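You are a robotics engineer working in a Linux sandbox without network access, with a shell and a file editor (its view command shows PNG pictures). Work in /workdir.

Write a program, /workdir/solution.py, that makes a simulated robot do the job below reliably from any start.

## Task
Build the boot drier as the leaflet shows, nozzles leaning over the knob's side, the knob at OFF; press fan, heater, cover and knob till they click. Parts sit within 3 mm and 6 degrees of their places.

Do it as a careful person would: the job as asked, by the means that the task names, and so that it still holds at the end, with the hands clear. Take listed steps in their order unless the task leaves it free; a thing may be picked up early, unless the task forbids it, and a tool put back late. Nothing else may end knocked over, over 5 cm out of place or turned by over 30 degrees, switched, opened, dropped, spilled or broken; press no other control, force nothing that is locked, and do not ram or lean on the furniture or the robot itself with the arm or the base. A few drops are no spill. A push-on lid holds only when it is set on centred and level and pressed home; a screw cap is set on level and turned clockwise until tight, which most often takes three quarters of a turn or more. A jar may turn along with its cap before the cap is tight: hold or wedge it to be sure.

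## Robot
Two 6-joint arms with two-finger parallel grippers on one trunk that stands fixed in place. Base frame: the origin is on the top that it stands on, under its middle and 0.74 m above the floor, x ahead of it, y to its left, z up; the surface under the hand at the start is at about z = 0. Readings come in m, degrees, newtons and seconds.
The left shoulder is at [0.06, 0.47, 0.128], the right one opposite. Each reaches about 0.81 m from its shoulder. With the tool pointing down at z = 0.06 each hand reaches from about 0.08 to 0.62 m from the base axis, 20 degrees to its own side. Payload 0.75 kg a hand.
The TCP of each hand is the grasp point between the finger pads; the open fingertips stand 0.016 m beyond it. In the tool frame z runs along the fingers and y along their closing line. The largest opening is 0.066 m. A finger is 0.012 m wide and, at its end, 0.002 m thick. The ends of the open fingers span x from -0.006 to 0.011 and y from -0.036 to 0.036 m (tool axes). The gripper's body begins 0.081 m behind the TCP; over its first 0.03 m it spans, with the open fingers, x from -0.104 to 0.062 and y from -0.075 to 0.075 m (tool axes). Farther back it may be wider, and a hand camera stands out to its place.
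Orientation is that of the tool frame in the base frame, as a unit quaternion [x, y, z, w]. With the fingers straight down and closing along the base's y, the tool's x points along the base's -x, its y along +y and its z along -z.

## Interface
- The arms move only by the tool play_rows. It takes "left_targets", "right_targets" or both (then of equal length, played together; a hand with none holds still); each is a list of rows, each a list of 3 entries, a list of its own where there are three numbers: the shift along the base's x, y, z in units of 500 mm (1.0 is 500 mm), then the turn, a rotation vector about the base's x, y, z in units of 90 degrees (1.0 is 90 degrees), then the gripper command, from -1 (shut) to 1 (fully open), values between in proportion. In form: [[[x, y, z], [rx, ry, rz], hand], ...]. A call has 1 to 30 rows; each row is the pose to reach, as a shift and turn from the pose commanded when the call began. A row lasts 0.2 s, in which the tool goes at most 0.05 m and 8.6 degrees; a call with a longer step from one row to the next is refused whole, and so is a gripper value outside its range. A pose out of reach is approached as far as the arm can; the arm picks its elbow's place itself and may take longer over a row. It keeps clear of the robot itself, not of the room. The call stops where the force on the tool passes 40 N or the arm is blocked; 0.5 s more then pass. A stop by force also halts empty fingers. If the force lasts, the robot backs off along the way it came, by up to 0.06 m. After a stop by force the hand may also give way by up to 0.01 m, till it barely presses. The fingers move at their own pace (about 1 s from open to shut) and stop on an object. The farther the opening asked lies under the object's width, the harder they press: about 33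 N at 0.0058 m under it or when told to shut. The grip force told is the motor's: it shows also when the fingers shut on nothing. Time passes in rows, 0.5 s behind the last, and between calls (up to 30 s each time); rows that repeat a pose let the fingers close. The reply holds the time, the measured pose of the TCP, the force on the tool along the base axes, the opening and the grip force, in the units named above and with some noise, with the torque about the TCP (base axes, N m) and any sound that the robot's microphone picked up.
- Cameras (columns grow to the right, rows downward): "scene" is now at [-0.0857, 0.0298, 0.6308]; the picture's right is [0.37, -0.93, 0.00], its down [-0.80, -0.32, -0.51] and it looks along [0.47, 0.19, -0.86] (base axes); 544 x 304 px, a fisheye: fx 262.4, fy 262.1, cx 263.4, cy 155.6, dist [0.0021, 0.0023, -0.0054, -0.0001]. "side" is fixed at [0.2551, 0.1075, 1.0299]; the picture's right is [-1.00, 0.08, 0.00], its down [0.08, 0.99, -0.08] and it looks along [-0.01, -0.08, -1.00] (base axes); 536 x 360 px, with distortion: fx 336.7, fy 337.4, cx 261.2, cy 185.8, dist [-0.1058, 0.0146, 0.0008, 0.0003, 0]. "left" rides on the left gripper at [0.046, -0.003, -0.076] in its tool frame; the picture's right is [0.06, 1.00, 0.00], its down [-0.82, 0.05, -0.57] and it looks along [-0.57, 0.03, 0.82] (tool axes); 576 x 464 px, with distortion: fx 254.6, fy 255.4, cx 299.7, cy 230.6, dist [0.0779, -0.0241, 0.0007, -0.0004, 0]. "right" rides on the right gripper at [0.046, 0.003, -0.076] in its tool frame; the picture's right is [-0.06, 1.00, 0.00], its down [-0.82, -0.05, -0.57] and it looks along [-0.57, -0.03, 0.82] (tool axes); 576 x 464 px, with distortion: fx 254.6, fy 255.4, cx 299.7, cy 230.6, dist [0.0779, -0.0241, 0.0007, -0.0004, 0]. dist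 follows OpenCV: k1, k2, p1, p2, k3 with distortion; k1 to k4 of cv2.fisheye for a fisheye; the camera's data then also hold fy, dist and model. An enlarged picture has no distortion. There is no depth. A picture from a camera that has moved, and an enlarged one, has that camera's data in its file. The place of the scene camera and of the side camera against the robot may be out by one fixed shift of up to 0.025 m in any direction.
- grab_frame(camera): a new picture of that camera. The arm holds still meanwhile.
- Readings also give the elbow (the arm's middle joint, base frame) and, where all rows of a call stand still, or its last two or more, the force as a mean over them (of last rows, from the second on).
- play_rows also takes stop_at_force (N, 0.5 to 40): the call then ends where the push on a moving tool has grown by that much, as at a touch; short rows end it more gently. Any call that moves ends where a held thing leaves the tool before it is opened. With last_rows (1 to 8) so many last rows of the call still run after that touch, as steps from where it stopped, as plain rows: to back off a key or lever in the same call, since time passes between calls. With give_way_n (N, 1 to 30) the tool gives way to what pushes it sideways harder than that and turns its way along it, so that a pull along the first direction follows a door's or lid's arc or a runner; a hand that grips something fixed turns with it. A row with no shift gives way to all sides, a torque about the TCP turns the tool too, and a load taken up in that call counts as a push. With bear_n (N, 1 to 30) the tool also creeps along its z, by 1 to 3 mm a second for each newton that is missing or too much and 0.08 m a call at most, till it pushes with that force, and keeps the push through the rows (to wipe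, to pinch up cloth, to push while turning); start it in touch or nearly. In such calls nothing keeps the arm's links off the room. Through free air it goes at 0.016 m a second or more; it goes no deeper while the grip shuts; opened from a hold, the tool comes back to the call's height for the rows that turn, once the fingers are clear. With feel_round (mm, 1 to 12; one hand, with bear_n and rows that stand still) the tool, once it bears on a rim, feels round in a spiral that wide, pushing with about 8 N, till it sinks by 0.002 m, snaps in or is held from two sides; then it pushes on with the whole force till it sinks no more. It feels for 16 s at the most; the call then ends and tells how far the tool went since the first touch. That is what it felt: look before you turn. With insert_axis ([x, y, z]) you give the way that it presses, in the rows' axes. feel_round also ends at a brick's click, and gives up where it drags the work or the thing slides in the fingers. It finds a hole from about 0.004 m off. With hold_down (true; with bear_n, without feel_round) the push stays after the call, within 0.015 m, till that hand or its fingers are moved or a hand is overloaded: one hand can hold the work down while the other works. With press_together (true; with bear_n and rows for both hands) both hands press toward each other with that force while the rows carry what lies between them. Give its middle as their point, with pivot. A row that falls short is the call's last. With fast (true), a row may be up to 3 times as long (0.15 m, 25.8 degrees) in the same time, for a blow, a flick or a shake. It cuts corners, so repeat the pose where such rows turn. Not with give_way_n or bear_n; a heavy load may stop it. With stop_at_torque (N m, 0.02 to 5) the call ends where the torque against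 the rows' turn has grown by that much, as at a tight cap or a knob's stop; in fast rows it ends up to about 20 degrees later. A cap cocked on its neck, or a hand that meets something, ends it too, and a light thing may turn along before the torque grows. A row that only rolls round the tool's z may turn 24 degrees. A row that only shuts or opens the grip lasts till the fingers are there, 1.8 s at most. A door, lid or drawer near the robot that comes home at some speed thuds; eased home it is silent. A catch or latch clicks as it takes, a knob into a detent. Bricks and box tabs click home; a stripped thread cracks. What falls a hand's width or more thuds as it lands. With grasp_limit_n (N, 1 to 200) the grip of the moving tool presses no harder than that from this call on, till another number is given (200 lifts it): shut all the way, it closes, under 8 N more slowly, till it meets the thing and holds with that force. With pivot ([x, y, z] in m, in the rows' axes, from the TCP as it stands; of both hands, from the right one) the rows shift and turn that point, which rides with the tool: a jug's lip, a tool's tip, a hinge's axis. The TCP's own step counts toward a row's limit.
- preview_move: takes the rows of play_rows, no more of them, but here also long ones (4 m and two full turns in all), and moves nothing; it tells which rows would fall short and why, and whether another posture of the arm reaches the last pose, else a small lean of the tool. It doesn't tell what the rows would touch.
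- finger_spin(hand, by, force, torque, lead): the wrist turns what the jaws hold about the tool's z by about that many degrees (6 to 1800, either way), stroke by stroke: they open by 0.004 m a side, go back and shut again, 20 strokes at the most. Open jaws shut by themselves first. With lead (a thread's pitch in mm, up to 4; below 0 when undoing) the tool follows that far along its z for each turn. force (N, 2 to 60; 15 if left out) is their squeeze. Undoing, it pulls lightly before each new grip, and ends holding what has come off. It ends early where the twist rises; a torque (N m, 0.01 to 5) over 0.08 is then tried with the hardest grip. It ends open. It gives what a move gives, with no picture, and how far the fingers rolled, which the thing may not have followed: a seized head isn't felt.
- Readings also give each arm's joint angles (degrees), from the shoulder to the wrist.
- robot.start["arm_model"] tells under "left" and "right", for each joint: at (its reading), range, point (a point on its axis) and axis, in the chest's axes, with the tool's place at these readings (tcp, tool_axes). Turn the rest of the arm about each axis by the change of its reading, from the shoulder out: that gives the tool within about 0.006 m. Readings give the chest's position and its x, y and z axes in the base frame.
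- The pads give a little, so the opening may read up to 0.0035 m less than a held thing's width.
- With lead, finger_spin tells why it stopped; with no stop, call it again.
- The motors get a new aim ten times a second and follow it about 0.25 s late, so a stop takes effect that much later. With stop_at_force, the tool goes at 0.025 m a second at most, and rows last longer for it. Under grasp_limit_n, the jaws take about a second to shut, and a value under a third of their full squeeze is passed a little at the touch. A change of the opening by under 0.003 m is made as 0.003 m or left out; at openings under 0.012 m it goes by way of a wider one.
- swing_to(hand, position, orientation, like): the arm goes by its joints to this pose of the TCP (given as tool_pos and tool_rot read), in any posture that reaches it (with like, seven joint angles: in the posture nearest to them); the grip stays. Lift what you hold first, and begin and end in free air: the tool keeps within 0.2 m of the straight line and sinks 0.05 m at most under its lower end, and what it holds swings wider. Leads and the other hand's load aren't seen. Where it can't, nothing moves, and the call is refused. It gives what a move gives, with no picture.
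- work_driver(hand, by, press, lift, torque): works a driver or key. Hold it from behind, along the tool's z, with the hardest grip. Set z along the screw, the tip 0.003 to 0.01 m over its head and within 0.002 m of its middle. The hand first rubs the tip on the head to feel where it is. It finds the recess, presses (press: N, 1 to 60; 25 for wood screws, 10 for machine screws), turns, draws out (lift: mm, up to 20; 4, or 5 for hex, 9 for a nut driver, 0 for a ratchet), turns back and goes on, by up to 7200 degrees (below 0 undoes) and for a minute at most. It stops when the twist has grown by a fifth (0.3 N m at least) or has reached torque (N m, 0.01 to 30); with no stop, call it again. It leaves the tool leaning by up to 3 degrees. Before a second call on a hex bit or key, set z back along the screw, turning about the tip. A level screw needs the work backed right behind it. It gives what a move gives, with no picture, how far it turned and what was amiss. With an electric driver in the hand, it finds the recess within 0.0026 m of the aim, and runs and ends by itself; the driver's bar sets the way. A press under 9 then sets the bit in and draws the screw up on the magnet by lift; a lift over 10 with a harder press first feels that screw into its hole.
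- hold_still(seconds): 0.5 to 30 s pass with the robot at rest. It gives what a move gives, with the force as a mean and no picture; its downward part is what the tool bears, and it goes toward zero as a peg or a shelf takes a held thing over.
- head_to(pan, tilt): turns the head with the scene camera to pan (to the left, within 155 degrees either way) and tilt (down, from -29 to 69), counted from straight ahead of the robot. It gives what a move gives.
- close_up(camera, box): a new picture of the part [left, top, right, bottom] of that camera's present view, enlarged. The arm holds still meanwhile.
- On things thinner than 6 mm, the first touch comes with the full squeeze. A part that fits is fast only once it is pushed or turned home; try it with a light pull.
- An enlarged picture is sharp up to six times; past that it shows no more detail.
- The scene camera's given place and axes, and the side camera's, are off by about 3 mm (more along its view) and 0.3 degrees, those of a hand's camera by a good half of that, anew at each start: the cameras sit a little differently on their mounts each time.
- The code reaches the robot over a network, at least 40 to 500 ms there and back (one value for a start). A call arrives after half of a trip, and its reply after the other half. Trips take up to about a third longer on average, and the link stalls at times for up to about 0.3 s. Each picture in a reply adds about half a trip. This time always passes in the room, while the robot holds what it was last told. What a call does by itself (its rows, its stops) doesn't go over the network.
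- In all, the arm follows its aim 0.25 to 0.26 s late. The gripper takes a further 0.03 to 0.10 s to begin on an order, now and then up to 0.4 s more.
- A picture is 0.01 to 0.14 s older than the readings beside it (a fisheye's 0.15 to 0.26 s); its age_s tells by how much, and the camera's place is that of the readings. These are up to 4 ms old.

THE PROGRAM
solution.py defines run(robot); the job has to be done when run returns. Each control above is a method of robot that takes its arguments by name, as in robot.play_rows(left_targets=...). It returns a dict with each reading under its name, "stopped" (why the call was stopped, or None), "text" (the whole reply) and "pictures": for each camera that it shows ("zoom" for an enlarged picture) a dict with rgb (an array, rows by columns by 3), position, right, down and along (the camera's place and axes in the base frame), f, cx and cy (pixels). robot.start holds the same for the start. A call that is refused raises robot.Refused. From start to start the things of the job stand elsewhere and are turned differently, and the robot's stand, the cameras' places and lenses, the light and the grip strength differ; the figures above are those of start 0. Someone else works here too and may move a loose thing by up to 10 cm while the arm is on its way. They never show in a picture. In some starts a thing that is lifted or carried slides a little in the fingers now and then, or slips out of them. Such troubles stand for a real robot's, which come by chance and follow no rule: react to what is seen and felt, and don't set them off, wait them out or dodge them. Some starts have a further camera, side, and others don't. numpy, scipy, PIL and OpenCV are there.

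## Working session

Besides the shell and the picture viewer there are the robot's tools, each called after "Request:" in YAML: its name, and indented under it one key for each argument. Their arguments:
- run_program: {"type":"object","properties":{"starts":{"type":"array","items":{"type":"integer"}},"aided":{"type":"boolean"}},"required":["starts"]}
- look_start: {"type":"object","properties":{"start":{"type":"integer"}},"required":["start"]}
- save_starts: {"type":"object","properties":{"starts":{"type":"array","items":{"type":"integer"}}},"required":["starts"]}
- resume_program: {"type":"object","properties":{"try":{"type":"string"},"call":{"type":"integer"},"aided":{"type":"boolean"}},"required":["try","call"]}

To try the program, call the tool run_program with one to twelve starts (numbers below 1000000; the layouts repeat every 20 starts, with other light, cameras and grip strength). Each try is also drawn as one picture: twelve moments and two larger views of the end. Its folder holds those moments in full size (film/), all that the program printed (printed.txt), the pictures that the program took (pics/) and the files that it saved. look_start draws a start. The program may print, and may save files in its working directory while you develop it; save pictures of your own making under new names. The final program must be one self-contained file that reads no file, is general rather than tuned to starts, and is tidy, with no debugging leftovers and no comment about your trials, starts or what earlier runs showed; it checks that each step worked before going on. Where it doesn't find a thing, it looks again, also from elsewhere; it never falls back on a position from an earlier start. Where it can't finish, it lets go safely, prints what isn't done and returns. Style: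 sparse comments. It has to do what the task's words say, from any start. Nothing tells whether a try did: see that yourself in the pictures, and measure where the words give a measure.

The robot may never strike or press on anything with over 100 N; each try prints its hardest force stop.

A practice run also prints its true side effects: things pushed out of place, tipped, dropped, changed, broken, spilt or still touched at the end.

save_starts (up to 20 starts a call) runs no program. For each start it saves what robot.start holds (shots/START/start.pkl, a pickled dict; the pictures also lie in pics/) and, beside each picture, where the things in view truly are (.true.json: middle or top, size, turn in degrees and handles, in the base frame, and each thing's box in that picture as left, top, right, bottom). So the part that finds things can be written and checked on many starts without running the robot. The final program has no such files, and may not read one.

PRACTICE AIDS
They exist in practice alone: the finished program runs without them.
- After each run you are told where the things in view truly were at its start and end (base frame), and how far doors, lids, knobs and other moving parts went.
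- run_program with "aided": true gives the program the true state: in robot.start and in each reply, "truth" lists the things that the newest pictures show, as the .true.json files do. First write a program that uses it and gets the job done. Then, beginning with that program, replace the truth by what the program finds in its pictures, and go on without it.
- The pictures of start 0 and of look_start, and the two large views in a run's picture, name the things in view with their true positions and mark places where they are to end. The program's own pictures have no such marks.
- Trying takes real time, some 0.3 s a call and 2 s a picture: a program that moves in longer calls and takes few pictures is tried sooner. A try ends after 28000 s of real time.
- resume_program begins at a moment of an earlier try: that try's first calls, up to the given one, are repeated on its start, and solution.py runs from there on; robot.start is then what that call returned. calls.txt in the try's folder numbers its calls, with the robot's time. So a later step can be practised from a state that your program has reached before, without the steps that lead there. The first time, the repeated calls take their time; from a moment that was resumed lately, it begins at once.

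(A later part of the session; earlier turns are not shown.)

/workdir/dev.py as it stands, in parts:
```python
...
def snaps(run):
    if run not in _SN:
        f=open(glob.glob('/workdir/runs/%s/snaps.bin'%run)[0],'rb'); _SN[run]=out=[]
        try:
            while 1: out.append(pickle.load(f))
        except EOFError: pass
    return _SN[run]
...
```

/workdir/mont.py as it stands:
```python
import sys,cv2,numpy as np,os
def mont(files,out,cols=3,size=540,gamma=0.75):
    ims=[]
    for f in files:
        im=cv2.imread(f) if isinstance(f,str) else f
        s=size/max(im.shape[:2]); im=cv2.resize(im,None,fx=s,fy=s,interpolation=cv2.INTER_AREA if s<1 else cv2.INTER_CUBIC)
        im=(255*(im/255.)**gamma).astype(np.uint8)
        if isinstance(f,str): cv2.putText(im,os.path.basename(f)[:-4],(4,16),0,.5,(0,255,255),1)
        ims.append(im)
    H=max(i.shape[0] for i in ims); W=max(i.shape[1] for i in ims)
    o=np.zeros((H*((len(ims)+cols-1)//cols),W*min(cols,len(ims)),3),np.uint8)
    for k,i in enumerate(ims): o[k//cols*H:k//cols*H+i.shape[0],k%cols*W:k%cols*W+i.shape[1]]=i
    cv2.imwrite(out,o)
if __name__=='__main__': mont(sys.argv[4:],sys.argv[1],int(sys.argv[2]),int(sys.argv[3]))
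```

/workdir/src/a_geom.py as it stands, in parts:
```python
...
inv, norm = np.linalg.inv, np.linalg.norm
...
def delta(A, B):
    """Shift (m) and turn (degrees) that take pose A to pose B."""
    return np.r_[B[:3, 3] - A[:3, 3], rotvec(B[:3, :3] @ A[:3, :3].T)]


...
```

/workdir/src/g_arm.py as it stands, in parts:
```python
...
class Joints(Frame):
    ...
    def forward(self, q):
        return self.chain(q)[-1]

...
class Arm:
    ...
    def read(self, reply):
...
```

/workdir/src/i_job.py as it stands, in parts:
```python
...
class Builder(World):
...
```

View /workdir/v/m.png

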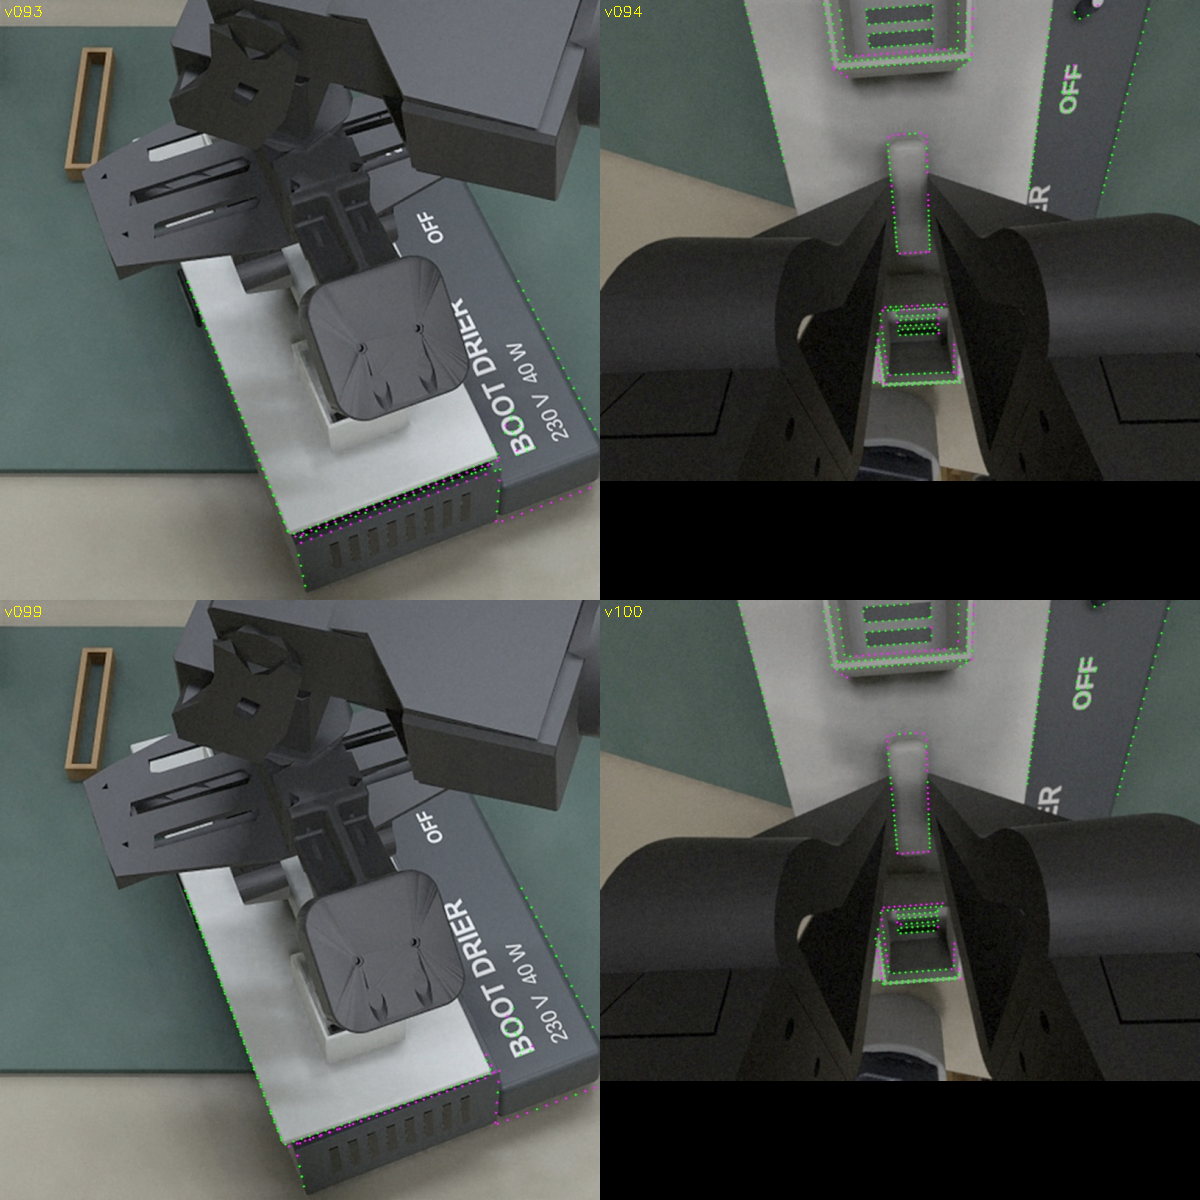

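```bash
cd /workdir && cat > p5.py <<'E'
exec(open('dev.py').read())
w=Builder(_R)
def load(run):
    return [{k:s[k] for k in('arms','frame')} for b in snaps(run) for s in [pickle.loads(zlib.decompress(b))]]
for run in sys.argv[1:]:
    S=load(run); out=[]
    for i in range(1,len(S)):
        if S[i-1]['frame']==0 and S[i]['frame']!=0:
            for a,arm in enumerate(w.arms):
                q0,q1=S[i-1]['arms'][a][0],S[i]['arms'][a][0]
                if S[i]['frame']==w.belief.frames.index(arm.camera) and np.abs(q1-q0).max()<3:
                    d=delta(arm.joints.forward(q0),arm.joints.forward(q1))*U; out.append(norm(d[:3]))
                    if norm(d[:3])>1 and len(sys.argv)==2: print(i+1,arm.name,q0.round(),(q1-q0),d[:3])
    print(run,len(out),np.percentile(out,[50,75,90,100]))
E
python3 p5.py 019_start0; python3 p5.py 019_start1 019_start10 019_start12 019_start15 019_start17 019_start19
```

```text
44 left [-66.  21.  89.  -2.  67.  90.] [-0.04 -0.26  0.39  0.03 -0.24 -0.03] [-0.6   0.86  0.15]
48 left [-66.  21.  90.  -2.  65.  89.] [-0.08 -0.2   0.29  0.05 -0.13 -0.07] [-0.81  0.64  0.16]
54 left [-66.  19.  87.  -2.  70.  88.] [-0.05 -0.25  0.33 -0.04 -0.2   0.06] [-0.81  0.55  0.33]
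62 left [  8.  18. 104. -28.  78. -44.] [ 0.7   0.76 -0.24 -0.5   0.18  0.77] [ 1.17  2.89 -2.87]
86 right [  74.   45.   43.  -12.   87. -129.] [ 0.15  0.81 -1.4  -0.1   0.75  0.02] [-0.6   2.03 -0.47]
88 right [  73.   46.   41.  -12.   89. -130.] [ 0.13  0.8  -1.46 -0.08  0.77  0.  ] [-0.51  1.95 -0.15]
90 right [  73.   45.   44.  -12.   86. -130.] [ 0.18  0.93 -1.65 -0.12  0.91  0.08] [-0.75  2.38 -0.37]
92 right [  73.   45.   45.  -12.   85. -130.] [ 0.13  0.73 -1.24 -0.11  0.67  0.09] [-0.42  1.86 -0.58]
94 right [  73.   45.   46.  -12.   84. -130.] [ 0.19  0.85 -1.47 -0.14  0.8   0.15] [-0.7   2.29 -0.51]
96 right [  73.   45.   46.  -12.   84. -129.] [ 0.15  0.58 -0.97 -0.06  0.44  0.04] [-0.74  1.92 -0.55]
98 right [  73.   46.   47.  -11.   83. -129.] [ 0.15  0.57 -0.99 -0.08  0.41  0.15] [-0.62  2.11 -0.32]
100 right [  73.   45.   47.  -11.   83. -129.] [ 0.15  0.69 -1.2  -0.09  0.62 -0.02] [-0.61  2.07 -0.36]
102 right [  73.   46.   39.  -11.   90. -130.] [ 0.15  1.02 -1.76 -0.11  0.93  0.07] [-0.52  2.2  -0.73]
104 right [  74.   45.   44.  -11.   87. -130.] [ 0.14  0.67 -1.14 -0.1   0.54  0.06] [-0.56  1.96 -0.46]
106 right [  73.   44.   46.  -11.   85. -129.] [ 0.13  0.73 -1.29 -0.07  0.69 -0.01] [-0.45  2.   -0.26]
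108 right [  73.   44.   48.  -11.   83. -129.] [ 0.17  0.63 -1.   -0.14  0.52  0.02] [-0.66  1.77 -0.83]
122 right [  73.   45.   43.  -11.   87. -130.] [ 0.08  0.77 -1.32 -0.01  0.62 -0.03] [-0.2   2.05 -0.56]
124 right [  73.   45.   45.  -11.   85. -129.] [ 0.14  0.85 -1.43 -0.03  0.78  0.06] [-0.66  2.12 -0.75]
126 right [  73.   45.   46.  -11.   84. -129.] [ 0.14  0.86 -1.46 -0.08  0.81  0.1 ] [-0.44  2.12 -0.65]
128 right [  73.   45.   40.  -11.   90. -130.] [ 0.13  0.77 -1.29 -0.05  0.61  0.01] [-0.58  1.96 -0.72]
135 left [-64.  18.  86.  -3.  70.   2.] [-0.11 -0.18  0.18  0.03 -0.04 -0.16] [-1.    0.31  0.5 ]
152 right [ 71.  29.  54.   7.  88. 139.] [ 0.2   0.08 -0.07 -0.2  -0.05  0.2 ] [-0.96  0.74 -0.37]
154 right [ 71.  29.  56.   6.  86. 138.] [ 0.17  0.08 -0.05 -0.15 -0.04  0.18] [-0.95  0.64 -0.52]
156 right [ 71.  29.  58.   5.  85. 138.] [ 0.17  0.07 -0.05 -0.11 -0.06  0.26] [-1.01  0.75 -0.33]
158 right [ 72.  28.  63.   6.  79. 138.] [ 0.18  0.04 -0.04 -0.19 -0.07  0.27] [-0.79  0.64 -0.17]
160 right [ 72.  29.  53.   5.  88. 139.] [ 0.19  0.03  0.1  -0.18 -0.13  0.15] [-0.97  0.47 -0.78]
167 right [  74.   47.   26.  -26.   88. -132.] [ 0.17  1.18 -2.11 -0.15  0.95 -0.31] [-0.84  1.94 -0.66]
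169 right [  74.   46.   31.  -27.   85. -131.] [ 0.15  1.39 -2.57 -0.07  1.27 -0.35] [-0.69  2.25 -0.35]
171 right [  74.   45.   34.  -26.   83. -131.] [ 0.17  0.69 -1.14 -0.14  0.45 -0.07] [-0.84  1.96 -0.55]
173 right [  74.   44.   34.  -27.   83. -131.] [ 0.16  0.84 -1.46 -0.08  0.66 -0.07] [-0.82  1.99 -0.42]
175 right [  74.   43.   38.  -29.   80. -129.] [ 0.17  0.74 -1.05 -0.06  0.48  0.02] [-0.97  1.92 -1.65]
177 right [  74.   42.   39.  -29.   80. -129.] [ 0.12  0.86 -1.5  -0.06  0.72 -0.12] [-0.37  1.99 -0.36]
179 right [  75.   42.   37.  -30.   80. -129.] [ 0.16  0.93 -1.55 -0.1   0.83 -0.13] [-0.7   1.81 -0.86]
181 right [  74.   48.   26.  -26.   88. -132.] [ 0.16  1.34 -2.44 -0.17  1.08 -0.27] [-0.63  2.12 -0.55]
183 right [  74.   47.   29.  -26.   86. -132.] [ 0.14  1.3  -2.34 -0.12  1.1  -0.37] [-0.45  2.03 -0.64]
185 right [  74.   45.   33.  -27.   84. -131.] [ 0.16  1.15 -2.09 -0.11  1.23 -0.27] [-0.76  1.43 -0.53]
187 right [  74.   43.   37.  -28.   81. -130.] [ 0.13  0.92 -1.66 -0.08  0.71 -0.2 ] [-0.39  2.3  -0.01]
189 right [  75.   44.   33.  -29.   84. -130.] [ 0.15  0.97 -1.67 -0.01  0.69 -0.22] [-0.86  2.4  -0.75]
191 right [  75.   44.   36.  -29.   82. -129.] [ 0.17  0.89 -1.56 -0.09  0.76 -0.17] [-0.83  2.01 -0.37]
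193 right [  75.   42.   38.  -29.   80. -129.] [ 0.16  0.76 -1.31 -0.07  0.63 -0.14] [-0.86  1.95 -0.42]
195 right [  75.   41.   40.  -31.   79. -128.] [ 0.12  0.72 -1.24 -0.01  0.53 -0.15] [-0.52  2.03 -0.37]
197 right [  75.   40.   44.  -31.   77. -126.] [ 0.11  0.63 -1.11  0.11  0.53 -0.19] [-0.85  1.89 -0.4 ]
199 right [  75.   42.   39.  -31.   79. -129.] [ 0.15  0.77 -1.29 -0.11  0.58 -0.15] [-0.62  1.98 -0.54]
207 right [  74.   44.   38.  -25.   81. -130.] [ 0.14  0.75 -1.29 -0.09  0.51 -0.1 ] [-0.54  2.19 -0.35]
209 right [  73.   43.   40.  -24.   80. -129.] [ 0.16  0.75 -1.33 -0.13  0.64 -0.05] [-0.58  2.   -0.11]
279 right [82. 17. 97. -7. 83. -7.] [-0.18 -0.11 -0.38  0.35  0.33 -0.88] [0.11 0.88 2.37]
286 left [-56.   8.  76.  -5.  76.  11.] [-0.04 -0.12  0.07  0.03  0.39 -0.01] [-1.17  1.34  0.11]
290 left [-56.   8.  80.  -5.  73.  11.] [-0.1  -0.26  0.26  0.05 -0.29 -0.11] [-0.74 -0.01  0.74]
304 left [-85.  53.  35.  -1.  77.  -9.] [-0.15 -0.12  0.85  0.32 -0.19 -0.11] [-0.67  2.   -3.76]
311 right [ 56.  36.  67.  11.  65. 133.] [ 0.22 -0.    0.1  -0.18 -0.22  0.34] [-1.21  0.98 -0.52]
313 right [ 56.  36.  68.  10.  63. 132.] [ 0.16  0.02  0.04 -0.15 -0.1   0.23] [-0.94  0.62 -0.48]
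315 right [ 56.  37.  68.  11.  62. 132.] [ 0.21 -0.05  0.16 -0.23 -0.19  0.33] [-1.2   0.56 -0.45]
317 right [ 56.  37.  70.  11.  60. 131.] [ 0.17  0.    0.08 -0.11 -0.06  0.16] [-1.3   0.49 -0.51]
319 right [ 56.  37.  70.  11.  60. 132.] [ 0.18  0.02  0.08 -0.14 -0.17  0.22] [-1.04  0.73 -0.57]
321 right [ 56.  36.  67.  11.  65. 132.] [ 0.17  0.02  0.06 -0.18 -0.16  0.22] [-0.79  0.69 -0.52]
019_start0 91 [1.27 2.17 2.34 4.31]
019_start1 59 [0.88 1.14 1.37 3.78]
019_start10 64 [0.69 1.22 1.48 1.7 ]
019_start12 72 [1.23 1.55 2.2  5.8 ]
019_start15 65 [0.79 1.18 1.39 2.44]
019_start17 58 [0.67 0.98 1.29 1.6 ]
019_start19 66 [ 0.94  1.66  1.78 10.11]
```

```bash
cd /workdir && for f in runs/016_start8 runs/019_start19; do n=$(grep -n "out of reach" $f/log.txt | head -1 | cut -d: -f1); echo $f; head -$((n+4)) $f/log.txt | grep -E "PICK|INSERT|SET |swing|glide|TROUBLE|sight" | tail -9 | cut -c1-150; done; f=runs/019_start14/log.txt; n=$(grep -n "SEATED filter" $f | head -1 | cut -d: -f1); head -$n $f | tail -62 | grep -v -E "obs v[0-9]+ (case|board)" | cut -c1-130
```

```text
runs/016_start8
359 599  sight [ 0.6  1.8 21.2  0.2 -0.2  0.6]
360 603   glide r [-0.2 -1.5  4.1 -0.2  0.2 -0.6] err [ 0.7 -0.7 -1.  -0.2  0.1 -0.3] F [-3.9 -6.5 -2.5] 
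362 603  sight [-0.9 -2.8 18.  -1.3  0.5 -2. ]
363 607   glide r [ 0.   0.2 -2.5  1.3 -0.4  2.1] err [ 0.4 -0.2 -9.  -1.   0.3 -0.2] F [4.9 9.8 3.1] push 0
364 608   glide r [ 0.  -0.  -2.5  1.  -0.3  0.2] err [ 0.1 -0.1 -8.2 -1.1  0.3 -0. ] F [ 5.6 10.1  2.1] push 0
367 609  sight [-0.1  1.2  1.4 -0.3 -0.2  2.1]
368 613 TROUBLE ('out of reach',)
368 613 TROUBLE ('out of reach',)
371 622   swing r 2 [  0.1 -36.1 111.2   0.1 104.7   0.1] err [ 0.1  0.4 -0.7  0.1  0.2  0.1]
runs/019_start19
490 802   glide r [-0.  -0.  -1.  -0.1  0.1  0.1] err [ 0.6  0.9  0.3  0.5 -0.2 -0. ] F [ 2.5  4.6 12.5] push 12
491 803   glide r [-0.  -0.  -1.  -0.5  0.2  0. ] err [-0.2 -0.4  1.2  0.3 -0.2 -0.1] F [-1.9 -2.1  8. ] push 12
492 804   glide r [-0.  -0.  -1.  -0.3  0.2  0.1] err [-0.  -0.4  1.   0.1 -0.1 -0.1] F [-1.  -1.7  9. ] push 15
493 805   glide r [-0.  -0.  -1.  -0.1  0.1  0.1] err [-0.1 -0.2  0.1  0.3 -0.1 -0. ] F [ 3.7  6.2 18. ] push 18
494 806   glide r [-0.  -0.  -1.  -0.3  0.1  0. ] err [ 0.   0.   1.   0.3 -0.1 -0. ] F [ 0.8  2.  15.7] push 18
497 808  sight [ 0.5 -0.9  0.8  1.8 -0.1  0. ]
498 812 TROUBLE ('out of reach',)
498 812 TROUBLE ('out of reach',)
501 822   swing r 2 [ -0.4 -36.5 111.7   0.1 104.5  -0.4] err [-0.4 -0.  -0.3  0.1  0.1 -0.4]
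63 129  sight [ 0.4 -0.7 19.3  0.2 -0.  -0.3]
63 129  bear 11
64 131   glide l [ 0.9  0.3 -2.5  0.   0.2  0.3] err [ 0.2  0.6  0.8 -0.  -0.2 -0.1] F [ 0.9 -1.8  4.7] push 0
65 132   glide l [-0.2 -0.6 -2.5  0.   0.2  0.1] err [ 0.2  0.5  2.3 -0.  -0.2 -0.1] F [-0.6  3.1  2.4] push 0
66 133   glide l [ 0.  -0.  -1.   0.   0.2  0.1] err [-0.1 -0.1 -0.1 -0.1 -0.2  0.1] F [-1.   0.2  2.8] push 4
67 134   glide l [-0.2 -0.4 -2.5  0.1  0.2 -0.1] err [ 0.3  0.3  2.4 -0.  -0.2  0.2] F [-3.1  4.5  1.7] push 0
68 136   glide l [ 0.  -0.  -1.   0.   0.2 -0.2] err [-0.1  0.   0.6  0.  -0.2  0.2] F [0.5 0.6 4.3] push 4
69 137   glide l [ 0.  -0.  -1.  -0.   0.2 -0.2] err [ 0.2  0.2  0.3 -0.   0.1  0.1] F [ 0.  -1.1  6.5] push 8
70 138   glide l [ 0.  -0.  -1.   0.  -0.1 -0.1] err [ 0.2  0.4 -1.2 -0.   0.2 -0.3] F [ 0.7 -1.6  7.2] push 11
71 139   glide l [ 0.  -0.  -1.   0.  -0.2  0.3] err [-0.1  0.   0.3 -0.   0.2 -0.3] F [-0.7 -0.6 10. ] push 11
72 140   glide l [ 0.  -0.  -1.   0.  -0.2  0.3] err [-0.1  0.   0.2 -0.   0.1 -0.2] F [ 2.2 -3.3 11. ] push 13
73 141   glide l [ 0.  -0.  -1.   0.  -0.1  0.2] err [ 0.   0.1 -0.1 -0.   0.1 -0.3] F [ 2.1 -4.4 11.6] push 15
74 143   glide l [ 0.  -0.  -1.   0.  -0.1  0.3] err [ 0.2  0.2 -0.4 -0.1  0.  -0.3] F [ 4.3 -5.1 12.3] push 15
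75 144   glide l [ 0.  -0.  -1.   0.1 -0.   0.3] err [ 0.   0.   0.8 -0.1  0.  -0.3] F [ 0.5 -0.5 10.3] push 15
76 145   glide l [ 0.  -0.  -1.   0.1 -0.   0.3] err [ 0.   0.   0.8 -0.1  0.  -0.3] F [ 2.  -2.8 11.6] push 16
79 146    obs v33 filter True 0.30 173 [ 0.1  0.3  0.1 -0.1 -0.1  0.5] 
79 146  sight [-0.9  0.4  8.1  0.  -0.1  0.1]
79 146  bear 21.516000000000002
80 149   glide l [-0.3 -0.9 -2.5  0.1 -0.1  0.3] err [ 0.7  0.4  2.3  0.  -0.2 -0.2] F [-2.4  5.9  5. ] push 0
81 150   glide l [ 0.  -0.  -1.  -0.   0.2  0.2] err [-0.   0.1  1.   0.  -0.2 -0.2] F [-0.1 -0.6  9.3] push 6
82 151   glide l [ 0.  -0.  -1.  -0.   0.2  0.2] err [ 0.  -0.1  0.7  0.  -0.2 -0.2] F [-0.4  0.9  7.4] push 9
83 153   glide l [ 0.  -0.  -1.  -0.   0.2  0.2] err [ 0.1  0.2  0.7  0.  -0.1 -0. ] F [ 0.7 -2.6 10.8] push 13
84 154   glide l [ 0.  -0.  -1.  -0.   0.1  0. ] err [-0.2 -0.1  0.5 -0.1  0.2  0.2] F [ 1.8 -4.1 14. ] push 16
85 155   glide l [ 0.  -0.  -1.   0.1 -0.2 -0.2] err [ 0.3  0.   0.5 -0.2  0.2  0.1] F [ 2.8 -4.3 17.8] push 20
86 156   glide l [ 0.  -0.  -1.   0.2 -0.2 -0.1] err [ 0.2  0.3  0.6 -0.2  0.2  0.1] F [ 3.4 -2.9 17.1] push 23
87 157   glide l [ 0.  -0.  -1.   0.2 -0.2 -0.1] err [ 0.1 -0.1  0.6 -0.3 -0.2  0.2] F [ 3.5 -5.  20.1] push 27
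88 158   glide l [ 0.  -0.  -1.   0.3  0.2 -0.2] err [-0.   0.   1.  -0.3 -0.2  0.2] F [ 2.8 -5.5 24.2] push 29
91 160    obs v35 filter True 0.34 170 [-0.7  0.1 -0.6 -0.1 -0.7  0.3] 
91 160  sight [-0.6  0.9  5.1  0.9 -0.5  0.7]
91 160  bear 21.648
92 162   glide l [-1.1 -0.8 -2.5  0.4  0.1 -0. ] err [ 1.3  0.7  2.8 -0.2 -0.1  0.1] F [-1.5  5.3  2.6] push 0
93 164   glide l [ 0.  -0.  -1.   0.2  0.1 -0.1] err [ 0.  -0.2  1.1  0.1  0.   0.2] F [-2.8  3.4  3.1] push 4
94 165   glide l [ 0.  -0.  -1.  -0.1 -0.  -0.2] err [-0.1  0.1  0.9 -0.   0.   0.1] F [ 2.  -3.7  9.6] push 8
95 166   glide l [ 0.  -0.  -1.   0.  -0.  -0.1] err [-0.   0.   1.  -0.   0.   0.1] F [ 1.1 -3.2 13.8] push 11
96 167   glide l [ 0.  -0.  -1.   0.  -0.  -0.1] err [ 0.  -0.   1.  -0.1 -0.   0.1] F [ 1.9 -3.1 16.5] push 15
97 168   glide l [ 0.  -0.  -1.   0.1  0.  -0.1] err [-0.   0.1  1.  -0.1 -0.   0.1] F [ 1.3 -1.9 16.1] push 18
98 170   glide l [ 0.  -0.  -1.   0.1  0.  -0.1] err [-0.1  0.   1.  -0.2 -0.1  0.1] F [ 2.5 -5.2 17.9] push 22
99 171   glide l [ 0.  -0.  -1.   0.2  0.1 -0.1] err [ 0.   0.1  1.  -0.3 -0.1  0.1] F [ 1.9 -2.6 18. ] push 25
100 172   glide l [ 0.  -0.  -1.   0.3  0.1 -0.1] err [-0.1  0.1  1.  -0.3 -0.1  0.1] F [ 4.  -4.7 21.8] push 29
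103 173    obs v37 filter True 0.36 170 [-0.1  0.2 -0.2 -0.  -0.5  0.2] 
103 173  sight [-0.7  0.9  5.1  1.3 -0.4  0.7]
104 176   grip 17 -> 16.8 [ 1.8 -4.7  0.5]
105 181   glide l [ 0.  0. 56.  0.  0.  0.] err [-0.3  0.9  1.6 -0.   0.1  0. ] F [ 0.   0.  -0.7] 
107 181  sight 
107 181    obs v39 filter True 0.35 115 [-0.   0.6 -0.1 -0.8 -0.2  0.6] 
107 181 SEATED filter snap False done False [-0.5 -0.   5.   0.2 -0.7  0.6]
```

```bash
cd /workdir && for f in $(grep -l "left the tool" runs/*/log.txt); do echo $f; grep -n "TEXT.*left the tool" $f | cut -d: -f1 | while read n; do head -$((n+22)) $f | tail -45 | grep -E "PICK|INSERT|SET |swing|glide|TROUBLE|grip" | tail -9 | cut -c1-130; echo; done; done
```

```text
runs/008_start0/log.txt
144 276   glide l [ 0.  0. 31.  0.  0.  0.] err [-0.1 -2.1 -0.2 -0.4  0.2 -0.1] F [-0.   0.7 -3.8]  gap 54.8
145 276 SET heater [460. 420.   0.]
146 280 TROUBLE ('stopped in row 8 (left hand): the held thing left the tool; the commanded pose is now the measured one',)
147 286   swing l 1 [ -1.6 -35.4 111.3  -4.5 104.3   4.2] err [-1.6  1.  -0.7 -4.5 -0.2  4.2] off [ 0.1  0.2 -0.2  2.1  3.5  1.2]
160 289 PICK left heater 56 lean 45 [338.4 251.8  15.4] tilt 90
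161 302   grip 66 -> 65.9 [ 0.9  0.1 -0.2]
162 308   swing l 1 [-23.2  -7.2 145.8 -85.5  21.7 108.7] err [ 0.5  0.5  0.6 -1.4  0.3  1.4] off [ 0.   0.2 -0.2  2.1  3.5  1.2]
164 311   glide l [  1.5  -3.2 -23.1  -0.7  -1.3  -0.2] err [-0.8 -0.2 -1.3 -0.   0.3  0.5] F [ 0.5 -0.2  1.4]  gap 65.9
166 313   glide l [  0.8  -0.3 -17.1   0.   -0.4  -0.4] err [ 0.2 -0.1  0.5 -0.2 -0.2  0.1] F [ 0.3 -0.7  3.5]  gap 65.9

runs/015_start0/log.txt
255 436   glide l [ 0.  0. 14.  0.  0.  0.] err [-0.2  0.2 -1.8  0.1  0.2 -0.2] F [ 0.1  0.8 -4. ] push 0
256 439 TROUBLE ('stopped in row 8 (left hand): the held thing left the tool; the commanded pose is now the measured one',)
257 442   glide l [ 0.  0. 45.  0.  0.  0.] err [ 3.4 -1.1  4.5 -0.4 -0.7 -0. ] F [ 0.5 -0.4  0.5] 
259 450   swing l 1 [ -0.1 -36.4 111.9   0.2 104.5  -0.4] err [-0.1  0.1 -0.1  0.2  0.  -0.4]
274 452 PICK left heater 56 lean 50 [371.1 254.7  15.4] tilt 90
275 465   grip 66 -> 65.9 [-0.5 -0.4 -0.5]
277 473   swing l 1 [ -23.5   -4.7  144.9 -109.7   18.1  126.4] err [ 0.3 -0.1 -0.1  0.9  0.1 -0.6]
279 476   glide l [ -0.7  -2.2 -28.3  -0.8  -0.2  -0.2] err [-1.7 -1.3 -2.4  0.2  0.3 -0.5] F [-1.4  0.5  0. ] 
280 478   glide l [ 1.7  1.3  2.4 -0.2 -0.3  0.5] err [ 1.8  1.1 -0.5  0.1 -0.4  0.3] F [ 1.6  0.6 -1.1] 

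473 762   grip 0 -> 39.2 [2.9 4.  3.9]
474 764   glide r [ 0.  0. 14.  0.  0.  0.] err [-0.7 -0.4 -2.3 -0.3  0.5  0.1] F [ 0.3  0.  -3.7] push 0
475 766 TROUBLE ('stopped in row 8 (right hand): the held thing left the tool; the commanded pose is now the measured one',)
476 770   glide r [ 0.  0. 45.  0.  0.  0.] err [ 1.7  2.2  5.5  0.5 -0.6  0.1] F [-0.6  0.2 -0.6] 
478 776   swing r 1 [  0.1 -36.3 111.9  -0.1 104.5   0.6] err [ 0.1  0.1 -0.  -0.1  0.   0.6]
493 779 PICK right cover 40 lean 10 [ 335.1 -159.4   22.2] tilt 0
494 789   grip 56 -> 56.2 [0.6 0.7 0.3]
496 797   swing r 2 [ 51.5  21.7  90.6 -10.7  76.9 142.5] err [-0.   0.1  0.1 -0.  -0.1  0.3]
498 800   glide r [  0.2  -0.1 -24.    0.3  -0.3   0.3] err [ 1.5 -0.7 -1.4 -0.2  0.  -0.2] F [1.5 0.9 1.1] 

runs/019_start11/log.txt
225 403   glide l [-1.   0.7 -0.4  0.1  0.1  0.2] err [ 0.8 -0.1  0.2  0.  -0.2 -0.2] F [ 0.   0.9 -0.4] 
226 405   grip 0 -> 17.0 [-0.6 -2.4 -0.3]
227 407   glide l [ 0.  0. 14.  0.  0.  0.] err [-0.6  0.4 -1.3  0.1  0.1  0. ] F [ 0.2 -0.1 -3.3] push 0
228 409 TROUBLE ('stopped in row 7 (left hand): the held thing left the tool; the commanded pose is now the measured one',)
229 412   glide l [ 0.  0. 45.  0.  0.  0.] err [ 2.  -1.9  7.5 -0.9 -0.8 -0.1] F [ 1.2 -2.2  0.9] 
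231 419   swing l 1 [ -0.4 -36.6 112.1   0.  104.4  -0. ] err [-0.4 -0.2  0.2  0.  -0.1 -0. ]
246 421 PICK left heater 18 lean 10 [340.  120.6  23. ] tilt 0
247 429   grip 34 -> 34.0 [-0.4 -0.8 -1.1]
248 435   swing l 1 [-51.5  16.2  97.2   1.   59.2   0.7] err [-0.   0.1 -0.   0.   0.1  0. ]
```

```bash
cd /workdir && wc -l src/*.py && cat mk.sh && cat ed.py && cat src/g_arm.py
```

```text
   79 src/a_geom.py
   72 src/b_shape.py
  174 src/c_parts.py
  240 src/d_vision.py
   93 src/e_belief.py
  297 src/f_world.py
  297 src/g_arm.py
  208 src/h_plan.py
  386 src/i_job.py
 1846 total
cd /workdir; cat src/*.py > solution.py; [ "$1" = final ] || cat zdev.py >> solution.py; python3 -c "import ast;ast.parse(open('solution.py').read())"; python3 -m pyflakes solution.py 2>/dev/null | head
def sub(f,a,b):
    f='/workdir/src/'+[x for x in __import__('os').listdir('/workdir/src') if x.startswith(f+'_')][0]
    s=open(f).read(); assert s.count(a)==1,(f,a,s.count(a)); open(f,'w').write(s.replace(a,b))
def between(f,a,b,new):
    f='/workdir/src/'+[x for x in __import__('os').listdir('/workdir/src') if x.startswith(f+'_')][0]
    s=open(f).read(); assert s.count(a)==1,(f,a,s.count(a)); i=s.index(a); j=s.index(b,i+1) if b else len(s); open(f,'w').write(s[:i]+new+s[j:])


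# ---------------------------------------------------------------- the arms

LINKS = ((2, (0, 0, 0)), (1, (59.5, 0, 300)), (1, (0, 0, 300)), (2, (0, 0, 0)), (1, (0, 0, 0)), (2, (0, 0, 199.7)))
LOWEST, HIGHEST = np.array([[-170, -100, 20, -172, 10, -172], [170, 67.5, 172, 172, 124, 172]])
STIFFNESS = np.array([1.0, 6.5, 4.5, 0.65, 2.0, 0.5])  # N m per degree
STILL = np.array([0.025, 0.025, 0.03, 0.07, 0.07, 0.15])
WIDEST = 66 * MM
FINGER = np.array([[-75, -20, 20, 7, 28], [-58, -22, 26, 7, 28], [-47, -29, 29, 6.5, 28],
                   [-36, -24, 21, 5.3, 26], [16, -3.3, 8.7, 0, 2]])  # z, x range, y range from the tip's inner face
FINGER_SHAPE = Shape().loft('black', *[span(a - 1, b + 1, c - 0.5, d + 1, z + 1) for z, a, b, c, d in FINGER]).done()
FOREARM = Shape().loft('black', rect(90, 90, -300), rect(110, 110, 40)).done()
FINGER_POINTS = np.array([(x, y, z) for z in range(16, -72, -4)
                          for a, b, c, d in [[np.interp(z, FINGER[:, 0], column) for column in FINGER.T[1:]]]
                          for x in (a, (a + b) / 2, b) for y in (c, d)]) * MM
HAND = np.array([(x, y, -84, 19) for x in (-7, 7) for y in range(-63, 64, 18)]
                + [(0, 0, z, 35) for z in range(-110, -201, -30)]
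                + [(50, 0, -86, 18), (-45, 0, -132, 22), (-75, 0, -122, 31), (-98, 0, -116, 29)]) * MM


def hand_spheres(opening):
    finger = FINGER_POINTS + [0, opening / 2, 0]
    return np.r_[finger, finger * [1, -1, 1], HAND[:, :3]], np.r_[np.zeros(2 * len(finger)), HAND[:, 3]]


def make_wrist():
    shape = Shape()
    for x0, x1, y, z0, z1 in ((-26, 26, 75, -111, -81), (-38, 38, 38, -240, -111), (-125, -30, 30, -150, -90)):
        shape.loft('black', span(x0, x1, -y, y, z0), span(x0, x1, -y, y, z1))
    shape.loft('black', *[rect(50, 54, z) @ ry(-35).T + [46, 0, -76] for z in (-36, 4)])
    return shape.done()


def make_open_tips():
    shape = Shape()
    for side in (1, -1):
        rings = [span(x0, x1, *sorted((side * (32.95 + y0), side * (32.95 + y1))), z) for x0, x1, y0, y1, z in (
            (-6.9, 13.5, 0, 19.1, -14), (-1.7, 8.3, 0, 1.5, 17.2), (3.2, 3.4, 0.7, 0.8, 17.21))]
        shape.loft('black', *rings, caps=False, soft=True)
    return Kind(shape, 'black', [block(10, 69, -14, 17, 3)])


class Joints(Frame):
    """The end of an arm whose joint readings are each off by an unknown angle."""

    def __init__(self, belief, shoulder):
        self.shoulder, self.q, self.offsets = np.array(shoulder), np.zeros(6), np.zeros(6)
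        super().__init__(belief, covariance=np.eye(6) * 2.0 ** 2)

    def chain(self, q):
        T, frames = pose(p=self.shoulder), []
        for k, (axis, link) in enumerate(LINKS):
            frames.append(T @ pose(spin(axis, q[..., k])))
            T = frames[-1] @ at(*link)
        return frames + [T]

    def forward(self, q):
        return self.chain(q)[-1]

    def inverse(self, T):
        w = T[..., :3, 3] - 0.1997 * T[..., :3, 2] - self.shoulder
        upper, crank = np.hypot(0.0595, 0.3), np.arctan2(0.0595, 0.3)
        bend = np.arccos(np.clip(((w * w).sum(-1) - upper ** 2 - 0.09) / (0.6 * upper), -1, 1))
        rise = np.arctan2(norm(w[..., :2], axis=-1), w[..., 2])
        rise -= np.arctan2(0.3 * np.sin(bend), upper + 0.3 * np.cos(bend))
        swing = np.arctan2(w[..., 1], w[..., 0])
        M = (rz(np.degrees(swing)) @ ry(np.degrees(rise + bend))).swapaxes(-1, -2) @ T[..., :3, :3]
        return np.degrees(np.stack([swing, rise - crank, bend + crank, np.arctan2(M[..., 1, 2], M[..., 0, 2]),
                                    np.arccos(np.clip(M[..., 2, 2], -1, 1)),
                                    np.arctan2(M[..., 2, 1], -M[..., 2, 0])], -1))

    def gravity(self, q):
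        """Roughly the torque that the arm's weight puts on each joint."""
        frames = self.chain(q)
        weights = [(10, 2, frames[2][..., :3, 3]), (10, 3, frames[3][..., :3, 3]),
                   (16, 6, (frames[6] @ at(0, 0, -110))[..., :3, 3])]
        return np.stack([sum(w * np.cross(T[..., :3, axis], T[..., :3, 3] - p)[..., 2] for w, n, p in weights if k < n)
                         for k, (T, (axis, _)) in enumerate(zip(frames, LINKS))], -1)

    def set(self, q):
        self.q, self.local = q, self.forward(q + self.offsets)
        self.belief.refresh()

    def correct(self, d):
        self.offsets = self.offsets + d
        self.set(self.q)

    def jacobian(self, point):
        J = np.zeros((6, len(self.belief.P)))
        for k, T in enumerate(self.chain(self.q + self.offsets)[:6]):
            axis = T[:3, LINKS[k][0]]
            J[:, self.slots.start + k] = np.r_[np.radians(np.cross(axis, point - T[:3, 3])), axis]
        return J


class Slack:
    """How far each joint rests from its command: it sags, and lags the way it last moved, the more under load."""

    def __init__(self, joints):
        self.joints = joints
        self.mean = np.c_[np.zeros(6), [0.14, 0.2, 0.13, 0.12, 0.18, 0.15],
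                          [0, -0.08, -0.07, -0.2, -0.12, 0], [0, 0.042, 0.045, 0.1, 0.03, 0]]
        doubt = np.c_[np.full((6, 2), (0.08, 0.06)), [0, 0.015, 0.02, 0.1, 0.1, 0], [0, 0.008, 0.012, 0.05, 0.03, 0]]
        self.P = doubt[:, :, None] ** 2 * np.eye(4)

    def terms(self, q, way, torque=0):
        load = self.joints.gravity(q)
        return np.stack(np.broadcast_arrays(1, way, load, way * np.abs(load - torque)), -1)

    def command(self, q, way=0, torque=0):
        """What brings the joints to q while they move this way and exert this torque."""
        return q + (self.terms(q, way, torque) * self.mean).sum(-1) + torque / STIFFNESS

    def learn(self, q, way, sent, travel):
        self.P[:, 0, 0] += 0.015 ** 2 + min(0.001 * travel, 0.1) ** 2
        H = self.terms(q, way)
        PH = np.einsum('jab,jb->ja', self.P, H)
        gain = PH / ((H * PH).sum(1) + (0.12 if travel < 25 else 0.2) ** 2)[:, None] * (way != 0)[:, None]
        self.mean += gain * np.clip(sent - self.command(q, way), -0.5, 0.5)[:, None]
        self.P -= gain[:, :, None] * PH[:, None]


class Arm:
    def __init__(self, world, name, side):
        self.robot, self.name, self.side = world.robot, name, side
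        self.joints = Joints(world.belief, (0.06, 0.47 * side, 0.128))
        self.slack = Slack(self.joints)
        self.tool = Frame(world.belief, EYE, self.joints, spread(2, 0.6))
        self.tips, self.wrist = Thing(world.belief, 'fingers', make_open_tips(), EYE, self.tool), make_wrist()
        self.held, self.width, self.opening, self.snaps, self.calibrated = None, 0, WIDEST, 0, False
        self.home = self.joints.inverse(at(220, 470 * side, 280, ry(180)))
        self.read(self.robot.start)
        self.sent, self.lens = self.q, self.robot.start['pictures'][name]
        self.mount = inv(self.joints.T) @ camera_pose(self.lens)
        self.camera = Frame(world.belief, self.mount, self.tool, spread((1.3, 1.2, 1.9), 0.25))

    @property
    def q(self):
        return self.joints.q

    @property
    def parked(self):
        return np.abs(self.q - self.home).max() < 8

    @property
    def empty(self):
        return self.gap < self.width - 5.5 * MM

    def slides(self):
        """The ways in which the held part may slide between the pads."""
        turns = np.array([[0, 6, 0], [0, 0, 4]])
        swings = np.radians(np.cross(turns, self.held.local[:3, 3] - PAD))
        return np.r_[np.diag([3 * MM] * 6)[[0, 2]], np.c_[swings, turns]]

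    def call(self, control, **arguments):
        try:
            reply = control(**arguments)
        except self.robot.Refused as refusal:
            raise Trouble(refusal) from refusal
        self.read(reply)
        if reply['stopped']:
            self.sent = self.q
            raise Trouble(reply['stopped'])

    def read(self, reply):
        value = lambda key: reply[f'{self.name}_{key}']
        q = self.joints.inverse(pose(Rotation.from_quat(value('tool_rot')).as_matrix(), value('tool_pos')))
        self.tool.fade(np.exp(-norm(q - self.q) / 60), spread(2, 0.6))
        self.joints.set(q)
        self.gap, self.squeeze, self.angles = value('finger_gap'), value('finger_force'), value('joint angles')
        self.force = np.array(value('ft_force'))
        self.snaps += any(sound in str(reply.get('heard')) for sound in ('snap', 'click'))

    def solve(self, T):
        """The joint readings that put the tool at these true poses."""
        return self.joints.inverse(T @ inv(self.tool.local)) - self.joints.offsets

    def strain(self, q):
        """A cost that grows near the joints' limits and is infinite beyond them."""
        room = np.minimum(q - LOWEST, HIGHEST - q)
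        cost = np.exp(-np.maximum(room, 0) / [5, 4, 14, 6, 12, 6]) @ [3, 2, 4, 4, 4, 4]
        return np.where(room.min(-1) > 0, cost, np.inf)

    def body(self, q, opening):
        """Centres and radii of spheres that cover the arm."""
        frames = self.joints.chain(q + self.joints.offsets)
        points, radii = hand_spheres(opening)
        shoulder, elbow, wrist = (frames[k][:3, 3] for k in (1, 2, 3))
        limbs = np.r_[np.linspace(shoulder, elbow, 6)[4:], np.linspace(elbow, wrist, 8)]
        return np.r_[apply(frames[-1] @ self.tool.local, points), limbs], np.r_[radii, np.full(len(limbs), 48 * MM)]

    def pieces(self):
        jaw = pose(p=(0, max(self.gap, self.width if self.held else 0) / 2, 0))
        fingers = [(FINGER_SHAPE, self.tool.T @ T @ jaw) for T in (EYE, at(5.4, 0, 0, rz(180)))]
        return fingers + [(self.wrist, self.tool.T), (FOREARM, self.joints.chain(self.q + self.joints.offsets)[3])]

    def anchor(self):
        """Rows count from the commanded pose, which no reading tells; this sets it to a known one."""
        self.sent = self.slack.command(self.q)
        T = self.joints.forward(self.sent)
        self.call(self.robot.swing_to, hand=self.name, position=T[:3, 3].tolist(), like=list(self.angles),
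                  orientation=Rotation.from_matrix(T[:3, :3]).as_quat().tolist())

    def play(self, commands):
        """Sends joint commands as rows of tool poses, with more rows where a step would be too long."""
        poses = [self.joints.forward(self.sent)]
        for a, b in zip([self.sent, *commands], commands):
            d = delta(poses[-1], self.joints.forward(b))
            count = int(max(norm(d[:3]) / 0.04, norm(d[3:]) / 7.5)) + 1
            poses += list(self.joints.forward(np.linspace(a, b, count + 1)[1:]))
        grip = float(2 * self.opening / WIDEST - 1)
        for first in range(0, len(poses) - 1, 30):
            steps = [delta(poses[first], T) for T in poses[first + 1:first + 31]]
            rows = [[(d[:3] / 0.5).tolist(), (d[3:] / 90).tolist(), grip] for d in steps]
            self.call(self.robot.play_rows, **{self.name + '_targets': rows})
        self.sent = commands[-1]

    def follow(self, path, rest=True, torque=0):
        """Moves through joint readings, led by the slack; to rest, the lead is dropped, lest the joints creep on."""
        path = np.array([self.q, *path])
        ways = np.sign(np.diff(path, axis=0)) * (np.ptp(path, axis=0) > STILL)
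        commands = self.slack.command(path, np.r_[ways[:1], ways], torque)
        self.play([*commands, commands[-1]] + rest * [commands[-1], self.slack.command(path[-1])])
        if rest:
            if differ(self.joints.forward(self.q), self.joints.forward(path[-1]), 15, 5):
                raise Trouble(f"the {self.name} arm doesn't get there")
            self.slack.learn(self.q, ways[-1], commands[-1], norm(self.q - path[0]))

    def glide(self, goal, pace=8 * MM, rest=True, force=(0, 0, 0)):
        """A straight move to a true tool pose, the soft joints bent so that the fingertips give a force."""
        start, d = self.tool.T, delta(self.tool.T, goal)
        count = int(max(norm(d[:3]) / pace, norm(d[3:]) / 2.5) * 1.4) + 1
        shares = np.sin(np.linspace(0, np.pi / 2, count + 1)[1:])
        path = self.solve(np.array([moved(start, d * share) for share in shares]))
        if (path < LOWEST - 2).any() or (path > HIGHEST + 2).any() or np.abs(np.diff([self.q, *path], axis=0)).max() > 25:
            raise Trouble('out of reach')
        self.follow(path, rest, np.degrees(force @ self.joints.jacobian(apply(start, TIP))[:3, self.joints.slots]))

    def bear_down(self, goal, up, floor, limit):
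        """Goes down the line through a pose by small steps, till the floor, a limit of force or a snap."""
        snaps, push = self.snaps, 0
        top = height = (self.tool.T - goal)[:3, 3] @ up
        for _ in range(45):
            aside = (self.tool.T - goal)[:3, 3] - height * up
            play = 1.5 * MM if push or top - height > 5 * MM else 0
            step = aside * min(1, play / (norm(aside) + 1e-9)) + up * (height - (1 if push else 2.5) * MM)
            self.glide(shifted(goal, step), rest=False, force=-up * push)
            gain = height - (self.tool.T - goal)[:3, 3] @ up
            height, load = height - gain, self.force @ up
            if height < floor or self.snaps > snaps or push and load > limit and gain < 0.5 * MM:
                break
            if gain < 1 * MM:
                push = (push or max(load - 3, 1)) + np.clip(limit + 1 - load, 0.1, 3.5)
            elif load < 5:
                push = 0
        self.play([self.slack.command(self.q)] * 3)
        self.tool.loosen(spread(0.7, 0.25))

    def miss(self, goal):
        """How far the tool, or the foot of its load, is from where a goal puts it; height counts less."""
        local = self.held.local if self.held else EYE
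        d = delta(self.tool.T @ local, goal @ local)
        return norm(d * [1, 1, 0.3, 0.5 * MM, 0.5 * MM, 0.5 * MM])

    def settle(self, goal, within=1 * MM, tries=3):
        for _ in range(tries):
            if self.miss(goal) > within:
                self.glide(goal)

    def swing(self, corners):
        """A free move through joint readings that slows down at its end."""
        path = []
        for a, b in zip([self.q, *corners], corners):
            count = int(np.abs((b - a) / [3, 3, 3.5, 6, 6, 7]).max()) + 1
            shares = np.linspace(0, 1, count + 1)[1:]
            if b is corners[-1]:
                shares = np.r_[shares[:-1], 1 - np.array([0.5, 0.2, 0.07, 0]) / count]
            path += [a + (b - a) * share for share in shares]
        self.follow(path)

    def grip(self, opening):
        self.opening = min(opening, WIDEST)
        self.play([self.sent] * 4)

    def look(self, point=None, radius=0):
        """A hand-camera picture: all that it sees, or enlarged round a point."""
        size = np.array(self.lens['rgb'].shape[1::-1])
        centre = half = size / 2
        if point is not None:
            p = apply(inv(self.camera.T), point)
            half = np.clip(self.lens['f'] * radius / p[2], 60, size[1] / 2)
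            centre = np.clip(self.lens['f'] * p[:2] / p[2] + [self.lens['cx'], self.lens['cy']], half, size - half)
        box = np.r_[centre - half, centre + half].astype(int).tolist()
        picture = self.robot.close_up(camera=self.name, box=box)['pictures']['zoom']
        self.joints.set(self.joints.inverse(camera_pose(picture) @ inv(self.mount)))
        return View(picture, self.camera)
```

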